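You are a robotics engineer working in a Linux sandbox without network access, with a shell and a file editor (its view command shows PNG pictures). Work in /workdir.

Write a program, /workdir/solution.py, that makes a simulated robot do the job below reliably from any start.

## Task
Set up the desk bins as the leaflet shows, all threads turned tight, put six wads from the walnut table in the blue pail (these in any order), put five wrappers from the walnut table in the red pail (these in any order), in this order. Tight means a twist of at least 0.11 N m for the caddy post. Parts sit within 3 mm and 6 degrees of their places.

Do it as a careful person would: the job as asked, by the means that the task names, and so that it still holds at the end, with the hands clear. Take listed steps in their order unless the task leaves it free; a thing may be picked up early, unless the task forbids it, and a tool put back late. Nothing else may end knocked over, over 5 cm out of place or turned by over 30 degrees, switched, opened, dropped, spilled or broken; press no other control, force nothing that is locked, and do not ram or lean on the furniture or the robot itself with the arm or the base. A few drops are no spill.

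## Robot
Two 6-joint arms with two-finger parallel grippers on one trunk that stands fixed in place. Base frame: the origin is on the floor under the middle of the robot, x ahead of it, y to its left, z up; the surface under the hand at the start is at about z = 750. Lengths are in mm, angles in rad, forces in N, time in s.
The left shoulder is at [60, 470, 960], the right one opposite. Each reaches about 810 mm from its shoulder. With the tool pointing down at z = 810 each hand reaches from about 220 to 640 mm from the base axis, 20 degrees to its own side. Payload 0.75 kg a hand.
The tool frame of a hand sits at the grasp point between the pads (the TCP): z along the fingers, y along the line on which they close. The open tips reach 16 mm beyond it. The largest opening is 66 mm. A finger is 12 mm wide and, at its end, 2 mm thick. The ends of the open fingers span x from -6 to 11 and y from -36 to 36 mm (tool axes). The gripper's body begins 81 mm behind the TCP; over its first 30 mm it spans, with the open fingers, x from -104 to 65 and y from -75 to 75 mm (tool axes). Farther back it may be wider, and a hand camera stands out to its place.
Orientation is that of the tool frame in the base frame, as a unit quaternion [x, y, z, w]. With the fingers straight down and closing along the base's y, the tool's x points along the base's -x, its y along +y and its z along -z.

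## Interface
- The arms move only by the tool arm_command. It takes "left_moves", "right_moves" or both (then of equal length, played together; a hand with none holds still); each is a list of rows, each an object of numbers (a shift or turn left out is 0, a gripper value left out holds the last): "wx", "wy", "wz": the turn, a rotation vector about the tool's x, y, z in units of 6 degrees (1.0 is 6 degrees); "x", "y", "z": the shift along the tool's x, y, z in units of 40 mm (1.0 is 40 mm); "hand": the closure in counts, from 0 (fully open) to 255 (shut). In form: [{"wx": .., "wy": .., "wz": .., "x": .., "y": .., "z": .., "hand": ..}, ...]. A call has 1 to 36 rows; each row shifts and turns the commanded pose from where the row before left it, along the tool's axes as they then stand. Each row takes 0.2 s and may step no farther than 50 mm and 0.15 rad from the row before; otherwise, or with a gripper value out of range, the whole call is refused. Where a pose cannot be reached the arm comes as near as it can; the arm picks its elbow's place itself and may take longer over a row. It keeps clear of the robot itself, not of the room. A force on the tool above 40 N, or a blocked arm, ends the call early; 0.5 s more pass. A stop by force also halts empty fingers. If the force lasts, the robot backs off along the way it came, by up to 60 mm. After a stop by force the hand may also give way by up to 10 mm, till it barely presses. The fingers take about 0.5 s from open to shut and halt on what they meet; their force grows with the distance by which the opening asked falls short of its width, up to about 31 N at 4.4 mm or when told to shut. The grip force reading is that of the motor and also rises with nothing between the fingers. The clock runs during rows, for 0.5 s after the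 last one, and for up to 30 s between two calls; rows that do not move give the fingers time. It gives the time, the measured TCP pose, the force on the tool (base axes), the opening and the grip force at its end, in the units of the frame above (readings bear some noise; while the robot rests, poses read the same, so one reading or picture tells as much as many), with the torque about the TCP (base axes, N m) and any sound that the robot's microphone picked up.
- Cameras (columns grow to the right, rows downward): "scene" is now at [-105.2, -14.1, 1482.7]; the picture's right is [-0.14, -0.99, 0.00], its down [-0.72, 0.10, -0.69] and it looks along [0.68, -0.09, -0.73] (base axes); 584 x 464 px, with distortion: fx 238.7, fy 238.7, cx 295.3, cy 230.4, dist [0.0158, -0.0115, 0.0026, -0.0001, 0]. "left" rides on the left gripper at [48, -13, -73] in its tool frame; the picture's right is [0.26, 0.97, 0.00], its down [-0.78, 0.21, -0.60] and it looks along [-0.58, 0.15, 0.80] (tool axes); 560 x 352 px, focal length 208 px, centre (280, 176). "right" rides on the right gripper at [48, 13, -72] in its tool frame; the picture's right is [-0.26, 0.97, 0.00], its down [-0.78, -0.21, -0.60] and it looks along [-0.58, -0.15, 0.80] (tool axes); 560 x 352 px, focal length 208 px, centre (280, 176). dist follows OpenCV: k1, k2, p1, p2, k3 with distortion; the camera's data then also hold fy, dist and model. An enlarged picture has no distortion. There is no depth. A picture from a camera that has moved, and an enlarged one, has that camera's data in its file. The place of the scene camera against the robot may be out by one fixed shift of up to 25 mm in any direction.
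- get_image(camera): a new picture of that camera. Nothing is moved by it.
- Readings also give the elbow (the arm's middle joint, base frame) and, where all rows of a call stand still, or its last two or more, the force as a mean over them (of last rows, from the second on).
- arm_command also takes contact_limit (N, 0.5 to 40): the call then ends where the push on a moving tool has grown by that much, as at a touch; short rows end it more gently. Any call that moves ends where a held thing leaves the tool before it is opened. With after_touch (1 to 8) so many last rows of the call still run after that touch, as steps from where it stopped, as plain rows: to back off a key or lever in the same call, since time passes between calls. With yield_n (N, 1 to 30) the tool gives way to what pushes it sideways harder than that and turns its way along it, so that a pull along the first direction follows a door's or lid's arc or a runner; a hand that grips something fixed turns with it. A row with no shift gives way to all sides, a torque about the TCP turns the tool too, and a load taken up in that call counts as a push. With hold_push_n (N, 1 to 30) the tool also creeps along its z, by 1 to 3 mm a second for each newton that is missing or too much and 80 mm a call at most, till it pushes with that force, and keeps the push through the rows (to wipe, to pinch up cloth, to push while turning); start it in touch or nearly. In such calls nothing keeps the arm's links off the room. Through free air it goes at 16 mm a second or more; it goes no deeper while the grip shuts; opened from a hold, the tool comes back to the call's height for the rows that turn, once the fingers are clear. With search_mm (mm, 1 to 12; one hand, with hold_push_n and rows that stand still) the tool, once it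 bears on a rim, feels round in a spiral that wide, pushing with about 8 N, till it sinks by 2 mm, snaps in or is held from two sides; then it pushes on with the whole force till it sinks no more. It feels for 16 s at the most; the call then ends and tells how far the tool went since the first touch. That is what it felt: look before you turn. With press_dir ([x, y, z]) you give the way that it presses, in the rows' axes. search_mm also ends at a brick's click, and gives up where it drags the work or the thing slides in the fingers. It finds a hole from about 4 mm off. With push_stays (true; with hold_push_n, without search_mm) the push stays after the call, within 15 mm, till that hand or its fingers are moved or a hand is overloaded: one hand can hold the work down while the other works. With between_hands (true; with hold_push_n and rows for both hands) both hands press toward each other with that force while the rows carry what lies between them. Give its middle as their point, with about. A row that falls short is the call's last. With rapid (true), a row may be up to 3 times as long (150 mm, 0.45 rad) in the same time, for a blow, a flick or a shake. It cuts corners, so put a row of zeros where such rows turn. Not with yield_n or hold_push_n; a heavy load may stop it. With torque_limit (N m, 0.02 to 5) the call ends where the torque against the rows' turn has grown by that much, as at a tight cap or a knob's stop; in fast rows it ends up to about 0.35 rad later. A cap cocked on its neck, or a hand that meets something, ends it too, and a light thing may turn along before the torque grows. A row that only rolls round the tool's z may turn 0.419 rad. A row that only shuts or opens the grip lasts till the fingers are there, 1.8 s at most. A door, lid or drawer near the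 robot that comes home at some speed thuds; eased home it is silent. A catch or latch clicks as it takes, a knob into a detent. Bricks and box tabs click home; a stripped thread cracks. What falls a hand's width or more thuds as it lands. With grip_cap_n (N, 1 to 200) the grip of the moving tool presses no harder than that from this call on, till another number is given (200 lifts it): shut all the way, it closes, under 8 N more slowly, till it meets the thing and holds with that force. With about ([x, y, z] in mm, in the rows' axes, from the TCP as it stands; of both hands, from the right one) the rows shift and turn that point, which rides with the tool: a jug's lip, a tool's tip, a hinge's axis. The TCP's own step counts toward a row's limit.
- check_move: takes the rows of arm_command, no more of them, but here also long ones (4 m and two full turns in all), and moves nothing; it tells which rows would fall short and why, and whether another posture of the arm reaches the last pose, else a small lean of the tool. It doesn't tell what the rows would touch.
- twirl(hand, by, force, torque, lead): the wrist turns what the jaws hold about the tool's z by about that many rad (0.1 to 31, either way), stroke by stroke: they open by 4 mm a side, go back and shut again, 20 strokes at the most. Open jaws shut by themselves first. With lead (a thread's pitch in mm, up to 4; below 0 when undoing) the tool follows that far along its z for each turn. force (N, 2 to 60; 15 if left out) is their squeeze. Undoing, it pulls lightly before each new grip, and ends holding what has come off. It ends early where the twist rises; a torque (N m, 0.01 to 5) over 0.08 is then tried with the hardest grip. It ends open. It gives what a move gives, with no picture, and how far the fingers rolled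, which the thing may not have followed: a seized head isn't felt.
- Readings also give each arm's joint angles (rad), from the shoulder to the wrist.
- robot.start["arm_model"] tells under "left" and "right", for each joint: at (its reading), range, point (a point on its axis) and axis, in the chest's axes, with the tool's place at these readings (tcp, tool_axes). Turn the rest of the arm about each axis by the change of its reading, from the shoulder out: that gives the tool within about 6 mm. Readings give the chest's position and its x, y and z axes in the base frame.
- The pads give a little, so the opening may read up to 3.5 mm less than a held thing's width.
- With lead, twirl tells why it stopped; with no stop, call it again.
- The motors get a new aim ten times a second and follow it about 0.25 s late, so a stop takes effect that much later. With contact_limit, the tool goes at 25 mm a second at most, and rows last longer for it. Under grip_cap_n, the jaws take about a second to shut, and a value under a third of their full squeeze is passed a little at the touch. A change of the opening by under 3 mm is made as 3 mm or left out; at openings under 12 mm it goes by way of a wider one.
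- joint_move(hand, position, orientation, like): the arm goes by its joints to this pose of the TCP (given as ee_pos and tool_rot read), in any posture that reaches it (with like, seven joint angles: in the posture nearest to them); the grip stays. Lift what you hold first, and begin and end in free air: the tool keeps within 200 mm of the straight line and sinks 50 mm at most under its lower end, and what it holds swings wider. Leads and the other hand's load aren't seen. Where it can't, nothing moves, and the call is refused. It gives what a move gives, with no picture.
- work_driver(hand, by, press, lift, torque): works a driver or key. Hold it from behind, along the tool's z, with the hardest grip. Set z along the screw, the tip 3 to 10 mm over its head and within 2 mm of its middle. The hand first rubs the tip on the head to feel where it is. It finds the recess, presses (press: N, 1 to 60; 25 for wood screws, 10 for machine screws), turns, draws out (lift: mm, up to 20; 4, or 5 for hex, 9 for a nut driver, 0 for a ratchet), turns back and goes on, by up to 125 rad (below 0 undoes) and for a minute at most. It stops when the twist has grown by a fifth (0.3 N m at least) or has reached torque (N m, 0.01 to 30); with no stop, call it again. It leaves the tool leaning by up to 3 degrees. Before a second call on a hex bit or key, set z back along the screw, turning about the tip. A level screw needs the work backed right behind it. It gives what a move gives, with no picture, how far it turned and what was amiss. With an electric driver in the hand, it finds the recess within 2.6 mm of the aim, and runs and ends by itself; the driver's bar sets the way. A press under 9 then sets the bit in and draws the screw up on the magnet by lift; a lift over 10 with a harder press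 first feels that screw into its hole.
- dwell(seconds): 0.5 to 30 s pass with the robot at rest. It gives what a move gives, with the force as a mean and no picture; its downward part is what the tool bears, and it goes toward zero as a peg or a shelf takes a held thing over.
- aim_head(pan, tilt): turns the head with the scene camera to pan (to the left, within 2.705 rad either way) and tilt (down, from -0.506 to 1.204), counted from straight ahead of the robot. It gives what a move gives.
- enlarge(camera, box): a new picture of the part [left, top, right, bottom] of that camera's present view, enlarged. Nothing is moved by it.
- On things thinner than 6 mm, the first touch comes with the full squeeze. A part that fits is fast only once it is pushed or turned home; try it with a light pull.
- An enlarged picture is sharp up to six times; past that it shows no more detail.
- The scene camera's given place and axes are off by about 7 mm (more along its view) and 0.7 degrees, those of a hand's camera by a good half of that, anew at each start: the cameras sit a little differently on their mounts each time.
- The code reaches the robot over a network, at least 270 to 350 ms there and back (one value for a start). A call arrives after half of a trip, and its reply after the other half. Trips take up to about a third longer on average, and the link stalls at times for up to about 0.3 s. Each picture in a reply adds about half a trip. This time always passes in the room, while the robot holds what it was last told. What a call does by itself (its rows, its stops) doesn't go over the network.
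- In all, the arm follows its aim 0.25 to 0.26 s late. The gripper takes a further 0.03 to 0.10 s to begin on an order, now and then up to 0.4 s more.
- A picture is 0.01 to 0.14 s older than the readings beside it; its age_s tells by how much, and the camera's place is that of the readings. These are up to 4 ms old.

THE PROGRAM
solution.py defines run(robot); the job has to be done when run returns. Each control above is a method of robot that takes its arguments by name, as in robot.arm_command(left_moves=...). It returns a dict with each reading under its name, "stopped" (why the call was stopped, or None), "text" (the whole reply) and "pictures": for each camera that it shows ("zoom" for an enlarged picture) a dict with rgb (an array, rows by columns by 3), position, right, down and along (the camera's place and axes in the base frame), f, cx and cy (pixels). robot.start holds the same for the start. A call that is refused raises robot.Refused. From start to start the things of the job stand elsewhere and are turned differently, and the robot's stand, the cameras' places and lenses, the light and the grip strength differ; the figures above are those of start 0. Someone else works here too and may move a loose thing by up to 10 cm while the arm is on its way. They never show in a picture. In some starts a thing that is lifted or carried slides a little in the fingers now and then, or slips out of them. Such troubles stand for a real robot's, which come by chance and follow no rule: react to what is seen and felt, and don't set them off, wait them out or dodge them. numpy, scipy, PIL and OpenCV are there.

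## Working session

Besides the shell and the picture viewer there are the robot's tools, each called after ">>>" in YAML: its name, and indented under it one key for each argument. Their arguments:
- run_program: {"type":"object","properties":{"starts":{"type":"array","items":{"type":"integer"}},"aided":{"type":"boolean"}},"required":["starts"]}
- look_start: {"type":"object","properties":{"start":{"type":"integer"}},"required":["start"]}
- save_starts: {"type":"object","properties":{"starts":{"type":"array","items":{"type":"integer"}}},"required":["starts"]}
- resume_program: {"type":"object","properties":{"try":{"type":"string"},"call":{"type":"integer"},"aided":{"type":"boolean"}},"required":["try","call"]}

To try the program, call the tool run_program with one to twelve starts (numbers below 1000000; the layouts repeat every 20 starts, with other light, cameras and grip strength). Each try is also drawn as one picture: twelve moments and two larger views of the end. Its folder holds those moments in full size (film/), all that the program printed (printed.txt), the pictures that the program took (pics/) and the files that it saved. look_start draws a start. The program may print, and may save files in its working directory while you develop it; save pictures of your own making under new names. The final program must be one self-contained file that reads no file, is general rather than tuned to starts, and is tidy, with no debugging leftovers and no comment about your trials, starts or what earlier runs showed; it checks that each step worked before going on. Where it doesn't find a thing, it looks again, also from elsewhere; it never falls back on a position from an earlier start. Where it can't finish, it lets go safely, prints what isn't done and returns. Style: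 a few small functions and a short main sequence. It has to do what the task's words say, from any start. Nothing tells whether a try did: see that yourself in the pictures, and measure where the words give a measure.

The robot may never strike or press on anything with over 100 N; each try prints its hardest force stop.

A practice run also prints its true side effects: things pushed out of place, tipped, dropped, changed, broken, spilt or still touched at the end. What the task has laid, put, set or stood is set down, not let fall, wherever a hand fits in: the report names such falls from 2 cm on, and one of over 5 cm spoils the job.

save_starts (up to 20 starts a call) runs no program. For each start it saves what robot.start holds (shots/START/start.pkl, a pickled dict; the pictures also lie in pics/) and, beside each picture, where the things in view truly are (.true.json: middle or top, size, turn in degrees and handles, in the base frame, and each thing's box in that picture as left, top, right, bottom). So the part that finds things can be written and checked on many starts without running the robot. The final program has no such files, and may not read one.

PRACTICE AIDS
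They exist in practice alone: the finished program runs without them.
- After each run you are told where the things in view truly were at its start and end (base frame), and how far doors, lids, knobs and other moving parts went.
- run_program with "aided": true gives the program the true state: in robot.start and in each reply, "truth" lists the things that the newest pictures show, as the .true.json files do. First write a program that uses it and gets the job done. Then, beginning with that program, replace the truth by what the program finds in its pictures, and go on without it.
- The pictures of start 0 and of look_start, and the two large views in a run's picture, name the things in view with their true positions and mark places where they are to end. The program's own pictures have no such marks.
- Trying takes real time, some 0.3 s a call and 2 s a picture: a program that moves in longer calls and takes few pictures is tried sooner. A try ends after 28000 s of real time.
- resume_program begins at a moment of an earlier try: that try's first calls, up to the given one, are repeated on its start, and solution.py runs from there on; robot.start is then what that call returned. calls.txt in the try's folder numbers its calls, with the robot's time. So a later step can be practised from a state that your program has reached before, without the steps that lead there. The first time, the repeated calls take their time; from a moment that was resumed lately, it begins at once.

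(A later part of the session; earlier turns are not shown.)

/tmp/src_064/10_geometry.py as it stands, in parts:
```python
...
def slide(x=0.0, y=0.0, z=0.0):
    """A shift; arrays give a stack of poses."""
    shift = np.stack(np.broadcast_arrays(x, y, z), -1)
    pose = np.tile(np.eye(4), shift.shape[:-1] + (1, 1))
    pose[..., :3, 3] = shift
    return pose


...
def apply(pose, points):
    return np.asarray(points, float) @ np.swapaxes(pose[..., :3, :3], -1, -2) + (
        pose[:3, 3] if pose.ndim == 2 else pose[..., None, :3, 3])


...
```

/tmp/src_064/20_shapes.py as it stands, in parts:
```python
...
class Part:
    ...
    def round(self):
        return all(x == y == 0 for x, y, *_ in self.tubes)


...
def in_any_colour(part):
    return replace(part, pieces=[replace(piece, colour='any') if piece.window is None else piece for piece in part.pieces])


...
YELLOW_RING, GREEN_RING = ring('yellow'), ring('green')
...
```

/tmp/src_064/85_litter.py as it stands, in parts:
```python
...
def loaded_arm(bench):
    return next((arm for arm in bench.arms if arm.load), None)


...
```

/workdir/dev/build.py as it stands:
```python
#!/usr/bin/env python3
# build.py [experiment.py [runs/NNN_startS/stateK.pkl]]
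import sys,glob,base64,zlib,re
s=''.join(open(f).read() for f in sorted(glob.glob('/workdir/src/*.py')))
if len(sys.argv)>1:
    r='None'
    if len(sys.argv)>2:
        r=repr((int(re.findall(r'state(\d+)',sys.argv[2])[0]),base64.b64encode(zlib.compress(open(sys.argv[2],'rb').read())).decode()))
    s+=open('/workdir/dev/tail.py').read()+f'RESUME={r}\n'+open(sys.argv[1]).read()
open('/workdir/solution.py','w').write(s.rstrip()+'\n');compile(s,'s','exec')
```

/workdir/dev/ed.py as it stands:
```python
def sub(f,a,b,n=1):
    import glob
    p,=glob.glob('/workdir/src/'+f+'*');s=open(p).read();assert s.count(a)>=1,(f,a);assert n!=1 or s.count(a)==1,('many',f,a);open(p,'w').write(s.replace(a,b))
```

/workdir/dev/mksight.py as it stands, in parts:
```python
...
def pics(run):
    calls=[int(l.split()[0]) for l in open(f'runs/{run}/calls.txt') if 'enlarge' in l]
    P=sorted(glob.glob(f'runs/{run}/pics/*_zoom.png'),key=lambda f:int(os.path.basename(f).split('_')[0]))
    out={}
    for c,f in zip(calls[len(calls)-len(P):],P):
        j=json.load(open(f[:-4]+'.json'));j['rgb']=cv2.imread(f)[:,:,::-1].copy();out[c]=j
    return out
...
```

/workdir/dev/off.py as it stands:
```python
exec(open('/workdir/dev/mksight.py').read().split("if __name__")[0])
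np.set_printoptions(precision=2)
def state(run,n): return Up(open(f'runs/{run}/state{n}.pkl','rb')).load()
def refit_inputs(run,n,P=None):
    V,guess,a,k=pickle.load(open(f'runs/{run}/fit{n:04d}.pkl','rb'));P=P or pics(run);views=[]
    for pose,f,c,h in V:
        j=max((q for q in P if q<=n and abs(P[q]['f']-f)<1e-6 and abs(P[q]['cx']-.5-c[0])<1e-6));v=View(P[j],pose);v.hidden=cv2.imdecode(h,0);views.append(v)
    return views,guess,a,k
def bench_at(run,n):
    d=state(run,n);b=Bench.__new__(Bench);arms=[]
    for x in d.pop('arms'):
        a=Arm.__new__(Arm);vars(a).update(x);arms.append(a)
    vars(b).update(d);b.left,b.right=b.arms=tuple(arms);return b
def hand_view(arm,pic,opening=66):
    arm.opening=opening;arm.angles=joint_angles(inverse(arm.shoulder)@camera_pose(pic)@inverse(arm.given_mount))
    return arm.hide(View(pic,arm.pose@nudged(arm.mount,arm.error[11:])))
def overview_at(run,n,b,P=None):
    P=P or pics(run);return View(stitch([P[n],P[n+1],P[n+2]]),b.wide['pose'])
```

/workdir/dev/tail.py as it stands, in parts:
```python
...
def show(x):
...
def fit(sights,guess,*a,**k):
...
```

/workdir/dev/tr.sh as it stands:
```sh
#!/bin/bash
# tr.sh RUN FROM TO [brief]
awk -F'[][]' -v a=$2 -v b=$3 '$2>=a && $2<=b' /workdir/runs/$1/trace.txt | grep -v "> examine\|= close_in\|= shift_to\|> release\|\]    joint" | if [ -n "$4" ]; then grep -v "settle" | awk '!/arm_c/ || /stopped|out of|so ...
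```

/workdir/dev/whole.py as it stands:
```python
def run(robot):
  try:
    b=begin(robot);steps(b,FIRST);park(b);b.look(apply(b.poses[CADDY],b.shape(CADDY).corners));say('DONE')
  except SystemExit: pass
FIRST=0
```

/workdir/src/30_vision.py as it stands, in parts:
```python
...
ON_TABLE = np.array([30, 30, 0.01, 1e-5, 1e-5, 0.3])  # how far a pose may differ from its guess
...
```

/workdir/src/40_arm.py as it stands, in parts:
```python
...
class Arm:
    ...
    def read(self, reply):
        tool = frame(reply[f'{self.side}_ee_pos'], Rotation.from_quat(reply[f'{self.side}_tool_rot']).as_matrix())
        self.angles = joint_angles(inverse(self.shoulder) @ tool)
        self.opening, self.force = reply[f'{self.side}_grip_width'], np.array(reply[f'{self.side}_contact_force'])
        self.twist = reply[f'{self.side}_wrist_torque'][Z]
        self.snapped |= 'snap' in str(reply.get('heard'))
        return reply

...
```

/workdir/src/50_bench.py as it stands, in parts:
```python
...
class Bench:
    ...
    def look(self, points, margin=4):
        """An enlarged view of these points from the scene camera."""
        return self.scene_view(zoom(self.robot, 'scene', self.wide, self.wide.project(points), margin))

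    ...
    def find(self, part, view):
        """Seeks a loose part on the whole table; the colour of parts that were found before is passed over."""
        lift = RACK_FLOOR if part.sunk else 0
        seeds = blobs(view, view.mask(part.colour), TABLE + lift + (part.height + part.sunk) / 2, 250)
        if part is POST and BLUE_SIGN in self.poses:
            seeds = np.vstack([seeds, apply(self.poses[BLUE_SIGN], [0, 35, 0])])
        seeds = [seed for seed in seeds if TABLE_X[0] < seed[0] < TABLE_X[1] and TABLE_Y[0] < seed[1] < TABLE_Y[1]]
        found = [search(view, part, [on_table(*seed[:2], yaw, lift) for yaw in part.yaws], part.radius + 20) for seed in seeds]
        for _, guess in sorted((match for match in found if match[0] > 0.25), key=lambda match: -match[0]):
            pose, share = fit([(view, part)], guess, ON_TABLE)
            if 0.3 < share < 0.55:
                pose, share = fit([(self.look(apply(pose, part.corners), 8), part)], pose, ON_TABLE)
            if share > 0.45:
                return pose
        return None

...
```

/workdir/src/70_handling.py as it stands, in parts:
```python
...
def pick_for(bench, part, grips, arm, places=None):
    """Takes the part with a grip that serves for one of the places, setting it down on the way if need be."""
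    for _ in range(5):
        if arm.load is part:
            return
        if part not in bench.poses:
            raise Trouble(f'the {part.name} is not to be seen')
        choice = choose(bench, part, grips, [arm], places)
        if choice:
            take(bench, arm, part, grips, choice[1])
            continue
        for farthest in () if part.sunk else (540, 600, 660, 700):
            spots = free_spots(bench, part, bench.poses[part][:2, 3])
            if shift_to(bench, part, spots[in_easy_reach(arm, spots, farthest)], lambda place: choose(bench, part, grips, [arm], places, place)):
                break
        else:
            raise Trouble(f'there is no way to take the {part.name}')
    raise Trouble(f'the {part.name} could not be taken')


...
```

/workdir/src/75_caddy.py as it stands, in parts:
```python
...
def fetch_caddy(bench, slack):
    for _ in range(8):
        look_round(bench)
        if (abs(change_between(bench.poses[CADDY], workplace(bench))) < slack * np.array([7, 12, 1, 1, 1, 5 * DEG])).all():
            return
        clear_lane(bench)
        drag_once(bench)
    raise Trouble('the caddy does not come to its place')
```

```bash
cd /workdir && W=170 dev/tr.sh 069_start58 997 1070 | head -90; W=500 dev/pic.py 066_start65:f223,f350,f501 3
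```

```text
[998] arm_c l n=20 p=[ 285.5 521.9 1081.2] F=[3.2 0. 1.3] w=65.9 T=-0.02 t=1694.2
[1003] fit caddy <[343.7 3.4 750. ] y-89.4 t0.0> d [ 0.2 0. 0. 0. -0. -0.1] share 0.65 TRUE [345, 4, 765] y-90 t0
[1003] STEP put wrapper 5 in the red pail
[1003] > rake right wrapper a(6, 4, 4)
[1004] arm_c r n=16 p=[ 658.8 -188.5 832.1] F=[-6.3 -3.5 1.1] w=65.9 T=-0.01 t=1705.0
[1005] = examine right wrapper -> False 0.1s
[1005] > rake right wrapper a(6, 4, 4)
[1006] arm_c r n=15 p=[ 688.1 -246.7 829.7] F=[-8.4 -2.4 0.9] w=65.9 T=0.01 t=1715.3
[1007] = examine right wrapper -> False 0.1s
[1007] > rake right wrapper a(6, 4, 4)
[1008] arm_c r n=30 p=[ 688.6 -265.3 832.6] F=[-8.2 -2. 0.4] w=65.9 T=0.03 t=1727.4
[1009] = examine right wrapper -> True 0.0s
[1010] arm_c r n=1 p=[ 690.2 -264.4 832.8] F=[-3. -1.5 0.7] w=17.9 T=-0.05 t=1730.7
[1011] arm_c r n=4 p=[ 707.1 -255.9 794.2] F=[-9.8 -3.8 1. ] w=17.9 T=0.04 t=1732.3
[1012] arm_c r n=4 {'contact_limit': 15} p=[ 708.4 -255.1 764.5] F=[-9.3 -3.3 1.8] w=17.9 T=0.02 t=1734.4
[1013] arm_c r n=13 p=[ 570.2 -239.9 767.5] F=[ 9.1 4.1 -1.9] w=17.9 T=0.0 t=1737.8
[1014] arm_c r n=3 p=[ 568.1 -238. 794.1] F=[ 0.1 0.6 -3.1] w=17.9 T=0.0 t=1739.3
[1015] arm_c r n=24 p=[ 281.8 -518.7 1081.5] F=[ 2.7 -0.4 2.1] w=17.9 T=0.02 t=1745.0
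[1020] fit caddy <[343.6 3.4 750. ] y-89.4 t0.0> d [-0. -0.1 0. 0. -0. -0. ] share 0.67 TRUE [345, 4, 765] y-90 t0
[1020] > rake right wrapper a(6, 4, 4)
[1021] arm_c r n=1 p=[ 279.5 -520.4 1078.4] F=[ 0.3 -0.8 0.6] w=65.9 T=0.02 t=1750.3
[1022] arm_c r n=24 p=[ 649.5 -199.2 832.6] F=[-7.1 -2.7 0.8] w=65.9 T=-0.03 t=1756.0
[1023] = examine right wrapper -> True 0.1s
[1024] arm_c r n=1 p=[ 652.1 -198. 833.8] F=[-3.4 -1.6 0.3] w=18.6 T=-0.03 t=1759.0
[1025] arm_c r n=4 p=[ 680.2 -193.9 798.2] F=[-9.3 -3.9 0.8] w=18.6 T=-0.03 t=1760.7
[1026] arm_c r n=5 {'contact_limit': 15} p=[ 681.4 -193.3 767. ] F=[-9.3 -3.4 2. ] w=18.6 T=0.06 t=1762.8
[1027] arm_c r n=8 p=[ 606.6 -225.5 767.2] F=[ 7. 4.1 -2.9] w=18.6 T=0.03 t=1765.3
[1028] arm_c r n=3 p=[ 605.6 -225.1 795.9] F=[ 0.1 0.6 -2.9] w=18.6 T=-0.02 t=1766.8
[1029] arm_c r n=26 p=[ 282.9 -517.6 1081.6] F=[ 3.3 -0.1 0.6] w=18.6 T=0.01 t=1772.9
[1034] fit caddy <[343.6 3.4 750. ] y-89.4 t0.0> d [ 0. 0. 0. 0. -0. -0.] share 0.66 TRUE [345, 4, 765] y-90 t0
[1034] > close_in right wrapper . <[ 0. 0. 18.5] y180.0 t0.0>
[1035] arm_c r n=1 p=[ 279.8 -519.8 1077.9] F=[ 1.4 -0.7 1.9] w=65.9 T=0.0 t=1778.2
[1036] arm_c r n=13 p=[ 564.6 -242. 839. ] F=[-7.1 -2.5 0.7] w=65.9 T=0.01 t=1781.7
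[1037] = examine right wrapper -> True 0.0s
[1038] arm_c r n=3 p=[ 574. -244. 797.9] F=[-7.3 -4. 0.8] w=65.9 T=-0.04 t=1783.7
[1038] settle [-0.1 -1. -1. -0. 0.1 -0.4] -> [-0.1 -1. -1. -0. 0.1 -0.4] 0
[1038] trim [0.0, 0.0] obs [0.84, 0.05]
[1039] arm_c r n=5 {'contact_limit': 10} p=[ 574.3 -243.7 772.2] F=[2. 1.3 0.6] w=65.9 T=0.02 t=1786.0
[1040] arm_c r n=1 p=[ 574.3 -243.5 770.1] F=[-0.4 0.4 1.9] w=65.9 T=0.02 t=1787.0
[1041] arm_c r n=1 p=[ 574.1 -243.7 767.4] F=[1.5 0.5 4. ] w=65.9 T=-0.02 t=1788.1
[1042] arm_c r n=1 p=[ 574.2 -243.7 767.3] F=[-1.6 -1. 7.7] w=65.9 T=0.03 t=1789.1
[1043] arm_c r n=1 {'grip_cap_n': 12} p=[ 571.9 -239.8 767.3] F=[-9.5 -3. 6.7] w=38.1 T=0.0 t=1793.5
[1043] weigh [0.0, 0.0] -> [0.63, 0.44]
[1044] arm_c r n=1 p=[ 571.8 -239.9 767.4] F=[5.9 2. 5.7] w=38.1 T=-0.01 t=1795.1
[1045] arm_c r n=1 {'grip_cap_n': 20} p=[ 571.9 -240.1 767.7] F=[5.6 2.9 6.8] w=37.4 T=0.03 t=1796.7
[1046] arm_c r n=5 p=[ 567.7 -242.2 771.6] F=[ 3.9 1.8 -3.3] w=37.1 T=-0.02 t=1798.6
[1046] ## trouble bin_piece wrapper red pail : the wrapper could not be taken
[1046] checkpoint trouble 1046
[1046] > recover
[1047] arm_c r n=1 p=[ 567.8 -242.2 772.7] F=[ 4.8 2.6 -3.6] w=37.1 T=-0.01 t=1799.6
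[1048] arm_c r n=21 p=[ 280.6 -519.1 1076.8] F=[ 3.1 -0.4 1.3] w=37.1 T=-0.01 t=1804.7
[1052] fit caddy <[343.7 3.4 750. ] y-89.4 t0.0> d [ 0. 0. 0. 0. -0. 0.] share 0.65 TRUE [345, 4, 765] y-90 t0
[1052] > put_in_pail right red pail
[1052] > way_into right red pail 47.10
[1052] = way_into right red pail 47.10 -> (<[358.5 -76.4 882. ] y-112.2 t0.0>,.) 0.2s
[1053] arm_c r n=18 p=[354.5 -86.5 928.7] F=[-3. -3.1 -0.5] w=37.1 T=0.01 t=1812.1
[1055] fit caddy <[343.6 3.2 750. ] y-89.3 t0.0> d [-0. -0.2 0. -0. -0. 0. ] share 0.67 TRUE [345, 4, 765] y-90 t0
[1056] arm_c r n=9 p=[357.2 -82.3 852.5] F=[1.1 0.8 1.6] w=37.1 T=0.04 t=1816.0
[1057] arm_c r n=1 p=[356.7 -82. 852. ] F=[0.7 2. 1.9] w=47.4 T=0.01 t=1817.2
[1058] arm_c r n=6 p=[355.8 -83.7 909.7] F=[ 0. 0.2 -3.3] w=47.4 T=-0.07 t=1819.3
[1059] arm_c r n=1 p=[356.9 -83.5 912.3] F=[ 0.3 -1. -3. ] w=65.9 T=0.01 t=1820.6
[1059] checkpoint put wrapper 5 in the red pail 1059
[1059] STEP check for stray wrappers
[1059] > seek wrapper red pail a(1, 4, 4)
[1060] arm_c r n=14 p=[ 282.4 -519.5 1075.5] F=[ 2.9 -0.8 1.9] w=65.9 T=-0.04 t=1824.3
[1065] fit caddy <[343.6 3.4 750. ] y-89.4 t0.0> d [ 0. 0.2 0. 0. -0. -0. ] share 0.65 TRUE [345, 4, 765] y-90 t0
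[1065] > look_down_on <[520. 0. 750.] y0.0 t0.0>
[1066] arm_c l n=28 p=[479.8 -0.6 978.1] F=[-0.4 1.7 0.7] w=65.9 T=0.03 t=1834.7
[1067] = seek wrapper red pail a(1, 4, 4) -> False 0.9s
[1067] checkpoint check for stray wrappers 1067
[1068] arm_c l n=28 p=[ 282.3 520. 1080.5] F=[3.2 0.4 1.7] w=65.9 T=-0.01 t=1841.7
[1070] ## DONE
```

View /tmp/m.png

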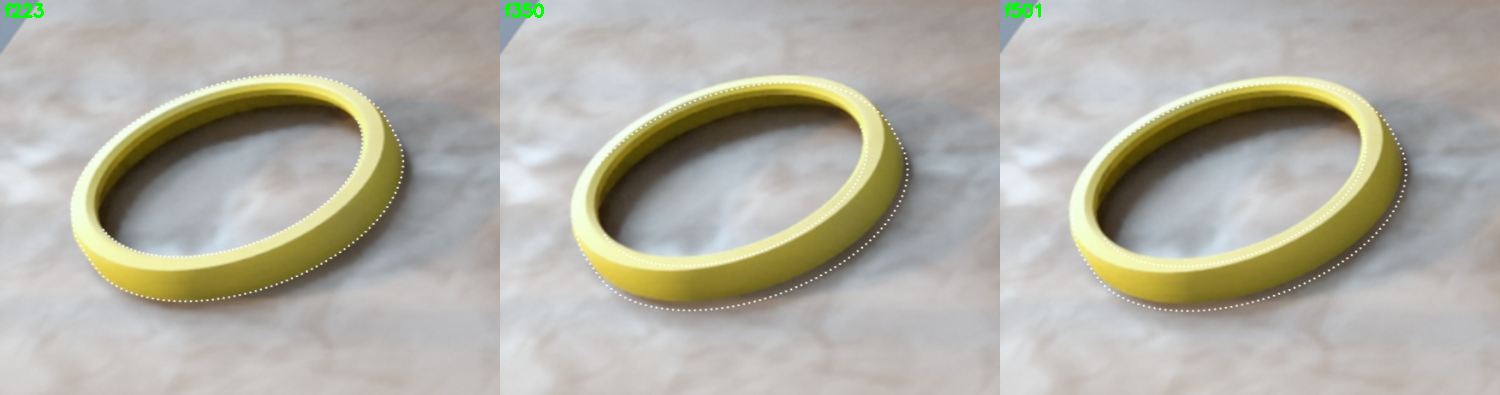

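```bash
cd /workdir && cat > /tmp/t2.py <<'E'
exec(open('/workdir/dev/off.py').read())
run='066_start65';P=pics(run)
for n in (134,223,240,350,380,416,450,501):
    views,guess,a,k=refit_inputs(run,n,P)
    for sh in (YELLOW_RING,in_any_colour(YELLOW_RING)):
        p,s=fit([(views[0],sh)],guess,ON_TABLE);print(n,show(p),round(s,2),end='  ')
    print()
E
python3 /tmp/t2.py
```

```text
134 <[673.94 638.39 750.  ] y-0.0 t0.0> 0.62  134 <[668.   632.72 750.  ] y-0.0 t0.0> 0.52  
223 <[673.95 638.41 750.  ] y-0.0 t0.0> 0.62  223 <[667.97 632.81 750.  ] y-0.0 t0.0> 0.51  
240 <[667.62 634.05 750.  ] y0.0 t0.0> 0.32  240 <[668.28 633.16 750.  ] y-0.0 t0.0> 0.5  
350 <[668.41 636.35 750.  ] y0.0 t0.0> 0.24  350 <[667.79 634.38 750.  ] y-0.0 t0.0> 0.48  
380 <[668.83 636.96 750.  ] y0.0 t0.0> 0.35  380 <[667.54 634.53 750.  ] y-0.0 t0.0> 0.46  
416 <[667.45 635.76 750.  ] y0.0 t0.0> 0.32  416 <[668.14 634.48 750.  ] y-0.0 t0.0> 0.48  
450 <[668.62 636.56 750.  ] y0.0 t0.0> 0.31  450 <[667.82 634.43 750.  ] y-0.0 t0.0> 0.48  
501 <[668.95 636.95 750.  ] y0.0 t0.0> 0.37  501 <[667.58 634.46 750.  ] y-0.0 t0.0> 0.46  
```

```bash
cd /workdir && cat > /tmp/t2.py <<'E'
exec(open('/workdir/dev/off.py').read())
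run='066_start65';P=pics(run)
for n in (134,223,240,350,380,416,450,501):
    views,guess,a,k=refit_inputs(run,n,P)
    for x in (0,-6,6):
      for sh in (YELLOW_RING,in_any_colour(YELLOW_RING)):
        p,s=fit([(views[0],sh)],slide(x)@guess,ON_TABLE);print(p[:2,3].round(),round(s,2),end='  ')
    print()
E
python3 /tmp/t2.py
```

```text
[674. 638.] 0.62  [668. 633.] 0.52  [667. 634.] 0.32  [668. 633.] 0.48  [674. 638.] 0.62  [669. 634.] 0.38  
[674. 638.] 0.62  [668. 633.] 0.51  [667. 634.] 0.32  [668. 633.] 0.46  [674. 638.] 0.64  [668. 633.] 0.51  
[668. 634.] 0.32  [668. 633.] 0.5  [667. 635.] 0.31  [667. 635.] 0.48  [669. 635.] 0.34  [669. 633.] 0.49  
[668. 636.] 0.24  [668. 634.] 0.48  [667. 636.] 0.3  [667. 635.] 0.44  [669. 637.] 0.36  [668. 635.] 0.45  
[669. 637.] 0.35  [668. 635.] 0.46  [666. 636.] 0.3  [667. 635.] 0.5  [669. 637.] 0.35  [668. 634.] 0.48  
[667. 636.] 0.32  [668. 634.] 0.48  [667. 636.] 0.33  [667. 636.] 0.42  [669. 637.] 0.34  [668. 635.] 0.49  
[669. 637.] 0.31  [668. 634.] 0.48  [667. 636.] 0.3  [667. 635.] 0.45  [669. 637.] 0.34  [668. 634.] 0.5  
[669. 637.] 0.37  [668. 634.] 0.46  [667. 636.] 0.29  [667. 635.] 0.49  [669. 637.] 0.38  [668. 635.] 0.49  
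```

```bash
cd /workdir && python3 - <<'E'
exec(open('dev/ed.py').read())
sub('50','''        for _, guess in sorted((match for match in found if match[0] > 0.25), key=lambda match: -match[0]):
            pose, share = fit([(view, part)], guess, ON_TABLE)
            if 0.3 < share < 0.55:
                pose, share = fit([(self.look(apply(pose, part.corners), 8), part)], pose, ON_TABLE)
            if share > 0.45:
''','''        least = 0.45 - 0.07 * min(self.failures, 4)  # a hand's camera will check a doubtful match
        for _, guess in sorted((match for match in found if match[0] > 0.25), key=lambda match: -match[0]):
            pose, share = fit([(view, part)], guess, ON_TABLE)
            if least - 0.15 < share < 0.55:
                pose, share = fit([(self.look(apply(pose, part.corners), 8), part)], pose, ON_TABLE)
            if share > least:
''')
sub('85','''    for _ in range(5):
        if loaded_arm(bench):
            return put_in_pail''','''    for _ in range(8):
        if loaded_arm(bench):
            return put_in_pail''')
E
grep -H "slipped" runs/*/printed.txt | grep -v "the wad\|the wrapper" | cut -c1-170; echo; grep -H "the wad has slipped\|the wrapper has slipped" runs/06*/printed.txt | cut -c1-170 | tail -50
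```

```text
runs/056_start40/printed.txt:[532] trouble lay_ring yellow ring : the yellow ring has slipped out of the fingers
runs/058_start49/printed.txt:[587] trouble mount_sign red sign : the red sign has slipped out of the fingers

runs/064_start61/printed.txt:[152] trouble fetch_caddy 1 : the wrapper has slipped out of the fingers
runs/066_start54/printed.txt:[989] trouble bin_piece wrapper red pail : the wrapper has slipped out of the fingers
runs/066_start54/printed.txt:[1044] trouble bin_piece wrapper red pail : the wrapper has slipped out of the fingers
runs/066_start58/printed.txt:[1014] trouble bin_piece wrapper red pail : the wrapper has slipped out of the fingers
runs/066_start61/printed.txt:[153] trouble fetch_caddy 1 : the wrapper has slipped out of the fingers
runs/066_start61/printed.txt:[954] trouble bin_piece wrapper red pail : the wrapper has slipped out of the fingers
runs/066_start61/printed.txt:[1015] trouble in recover: the wrapper has slipped out of the fingers
runs/066_start65/printed.txt:[127] trouble fetch_caddy 1 : the wad has slipped out of the fingers
runs/066_start65/printed.txt:[744] trouble bin_piece wad blue pail : the wad has slipped out of the fingers
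```

```bash
cd /workdir && for r in 056_start40 058_start49; do n=$(grep -m1 "slipped" runs/$r/printed.txt | sed 's/\].*//; s/\[//'); W=190 dev/tr.sh $r $((n-8)) $((n+12)) | head -40; tail -3 runs/$r/printed.txt | cut -c1-200; echo ------; done; grep -h "left the tool" runs/*/trace.txt | wc -l;  for f in runs/0[3-6]*/trace.txt; do grep -A6 "left the tool" $f | grep -o "the [a-z ]* has slipped" | head -50 | uniq; done | sort | uniq -c
```

```text
[524] fit caddy <[343.5 -18.5 750. ] y-91.0 t0.0> d [ 0. -7.3 0. 0. 0. -0.6] share 0.73
[524] > pick_for yellow ring . left a(12, 4, 4)
[524] > hook_in left <[358.9 61.3 866. ] y-1.0 t0.0> 12 -0.14
[524] > put_in left <[361.6 54.9 874.8] y-0.8 t8.0> 12 2 6
[525] arm_c l n=2 p=[332.9 99.3 939.8] F=[-1.6 5.6 -0.3] w=7.5 T=-0.05 t=947.6
[527] fit yellow ring <[359.5 60.1 902.5] y-2.7 t7.4> d [ 7.2 2.8 -0.3 0.1 0.1 0. ] share 0.21
[527] fit yellow ring <[353.7 59.2 895.2] y-4.2 t17.3> d [ 1.3 2.9 -7.2 -8.5 14.5 -0. ] share 0.42
[527] fit yellow ring <[343.2 42.9 925. ] y-8.6 t8.7> d [ -9.9 -12.1 20.5 -15.7 11.6 -0.3] share 0.20
[527] fit yellow ring <[350.7 44.9 895.8] y-2.1 t24.7> d [ -0.5 -12.6 -4.5 -18.9 7.1 -0. ] share 0.71
[527] fit yellow ring <[367.8 67.7 887.1] y-15.5 t16.1> d [ 14.5 14.2 -19.7 -15.1 34. -0. ] share 0.33
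[527] fit yellow ring <[349.5 49.4 922.4] y5.5 t15.7> d [ 0. -9.1 23.9 -17.8 -23.6 0. ] share 0.99
[529] fit caddy <[343.3 -19. 750. ] y-91.0 t0.0> d [-0.2 -0.5 0. 0. -0. 0. ] share 0.71
[530] arm_c l n=4 p=[342.1 84.4 929.6] F=[-0.3 -1. 0.3] w=0.0 T=-0.01 t=952.2 stopped in row 4 (left hand): the held thing left the tool
[531] arm_c l n=1 p=[342.1 84.5 929.6] F=[ 0.4 -1.3 -0.9] w=15.9 T=0.02 t=953.4
[532] arm_c l n=4 p=[314.3 56. 950.1] F=[-2.7 7.6 0.2] w=15.9 T=-0.06 t=955.1
[532] ! put_in the yellow ring has slipped out of the fingers
[532] ! hook_in the yellow ring has slipped out of the fingers
[532] ## trouble lay_ring yellow ring : the yellow ring has slipped out of the fingers
[532] checkpoint trouble 532
[532] > recover
[533] arm_c l n=15 p=[ 278.9 521.8 1086.6] F=[ 2.6 -0.2 2.3] w=15.9 T=0.02 t=958.9
[538] fit caddy <[343.6 -18.8 750. ] y-91.2 t0.0> d [ 0.4 0.2 -0. 0. 0. -0.2] share 0.66
[539] fit yellow ring <[259.7 103.8 750. ] y0.0 t0.0> d [ 0.1 0.2 -0. -0. 0. 0. ] share 0.30
[539] > pick_for yellow ring . left a(12, 4, 4)
[539] ! pick_for the yellow ring is not to be seen
[539] ## trouble lay_ring yellow ring : the yellow ring is not to be seen
[539] checkpoint trouble 539
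[539] > recover
[543] fit caddy <[343.7 -18.8 750. ] y-91.1 t0.0> d [ 0.1 0. -0. 0. 0. 0. ] share 0.68
[544] fit yellow ring <[259.7 103.8 750. ] y0.0 t0.0> d [ 0. 0.2 -0. -0. 0. 0. ] share 0.31
[544] > pick_for yellow ring . left a(12, 4, 4)
[544] ! pick_for the yellow ring is not to be seen
[544] ## trouble lay_ring yellow ring : the yellow ring is not to be seen
[544] checkpoint trouble 544
[544] > recover
[579] trouble lay_ring yellow ring : the yellow ring is not to be seen
[584] trouble lay_ring yellow ring : the yellow ring is not to be seen
[584] FAILED attempt Trouble(Trouble('the yellow ring is not to be seen'))
------
[87] arm_c r n=5 {'contact_limit': 10} p=[ 387.2 -195.8 770.9] F=[1. 0.2 1. ] w=65.9 T=-0.01 t=164.4
[88] arm_c r n=1 p=[ 386.9 -195.9 768.7] F=[1.6 0.3 1.7] w=65.9 T=-0.02 t=165.5
[89] arm_c r n=1 p=[ 386.8 -196. 768.3] F=[-0.5 -0.9 6.9] w=65.9 T=-0.01 t=166.5
[90] arm_c r n=1 {'grip_cap_n': 12} p=[ 388.6 -198.7 768.4] F=[-2. -3.5 9.2] w=38.9 T=-0.01 t=170.9
[90] weigh [0.0, 0.0] -> [0.17, 0.54]
[91] arm_c r n=1 p=[ 388.6 -198.8 768.5] F=[1.4 0.3 3.7] w=38.9 T=-0.01 t=172.5
[92] arm_c r n=1 {'grip_cap_n': 20} p=[ 388.6 -198.9 768.5] F=[0.9 0.4 4.6] w=38.2 T=-0.04 t=173.6
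[93] arm_c r n=4 p=[ 388.2 -197.8 787.6] F=[-0.8 0.6 -0.2] w=0.0 T=-0.03 t=176.1 stopped in row 4 (right hand): the held thing left the tool
[94] arm_c r n=1 p=[ 388.5 -198.2 787.6] F=[ 0.1 0.8 -0.3] w=15.8 T=-0.02 t=177.4
[95] arm_c r n=4 p=[ 393.6 -197.4 829.5] F=[ 0.6 0. -2.5] w=15.8 T=-0.01 t=179.1
[95] ! shift_to the wrapper has slipped out of the fingers
[95] ! clear_lane the wrapper has slipped out of the fingers
[95] ## trouble fetch_caddy : the wrapper has slipped out of the fingers
[95] checkpoint trouble 95
[95] > recover
[96] arm_c r n=24 p=[ 281.7 -519.4 1076.7] F=[ 2.8 -0.7 2.6] w=15.8 T=-0.02 t=184.8
[101] fit caddy <[521. -51.4 750. ] y-90.0 t0.0> d [ 0. 0. -0. 0. 0. -0.] share 0.86
[101] > clear_lane
[101] > shift_to wrapper a(28, 2) .
[101] > close_in right wrapper . <[ 0. 0. 18.5] y0.0 t0.0>
[102] arm_c r n=1 p=[ 279.5 -520.5 1076.7] F=[-0.3 1.2 -0.5] w=65.9 T=-0.02 t=190.9
[103] arm_c r n=11 p=[ 371.2 -205.1 836.1] F=[-1.2 -1.8 1.4] w=65.9 T=0.05 t=194.0
[104] = examine right wrapper -> True 0.0s
[105] arm_c r n=4 p=[ 375.2 -207.3 795. ] F=[-0.3 -1.7 0. ] w=65.9 T=-0.02 t=196.2
[105] settle [-1. -1.8 -2. -0.1 0.2 0.1] -> [-1. -1.8 -2. -0.1 0.2 0.1] 0
[105] trim [0.0, 0.0] obs [0.65, 0.01]
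[106] arm_c r n=5 {'contact_limit': 10} p=[ 375.9 -207.1 767.4] F=[-4.3 -3.4 2.6] w=65.9 T=0.08 t=198.3
[107] arm_c r n=1 p=[ 376.1 -206.8 767.3] F=[-5.1 -4.6 7.3] w=65.9 T=0.1 t=199.3
[639] trouble mount_sign red sign : there is no way to take the red sign
[644] trouble mount_sign red sign : there is no way to take the red sign
[644] FAILED attempt Trouble(Trouble('there is no way to take the red sign'))
------
100
      1 the red sign has slipped
      2 the wad has slipped
     19 the wrapper has slipped
      1 the yellow ring has slipped
```

```bash
cd /workdir && python3 dev/build.py dev/whole.py && rm -rf /tmp/src_070 && cp -r src /tmp/src_070 && df -h /workdir | tail -1
```

```text
/dev/vda        252G  7.6G   74G  10% /
```

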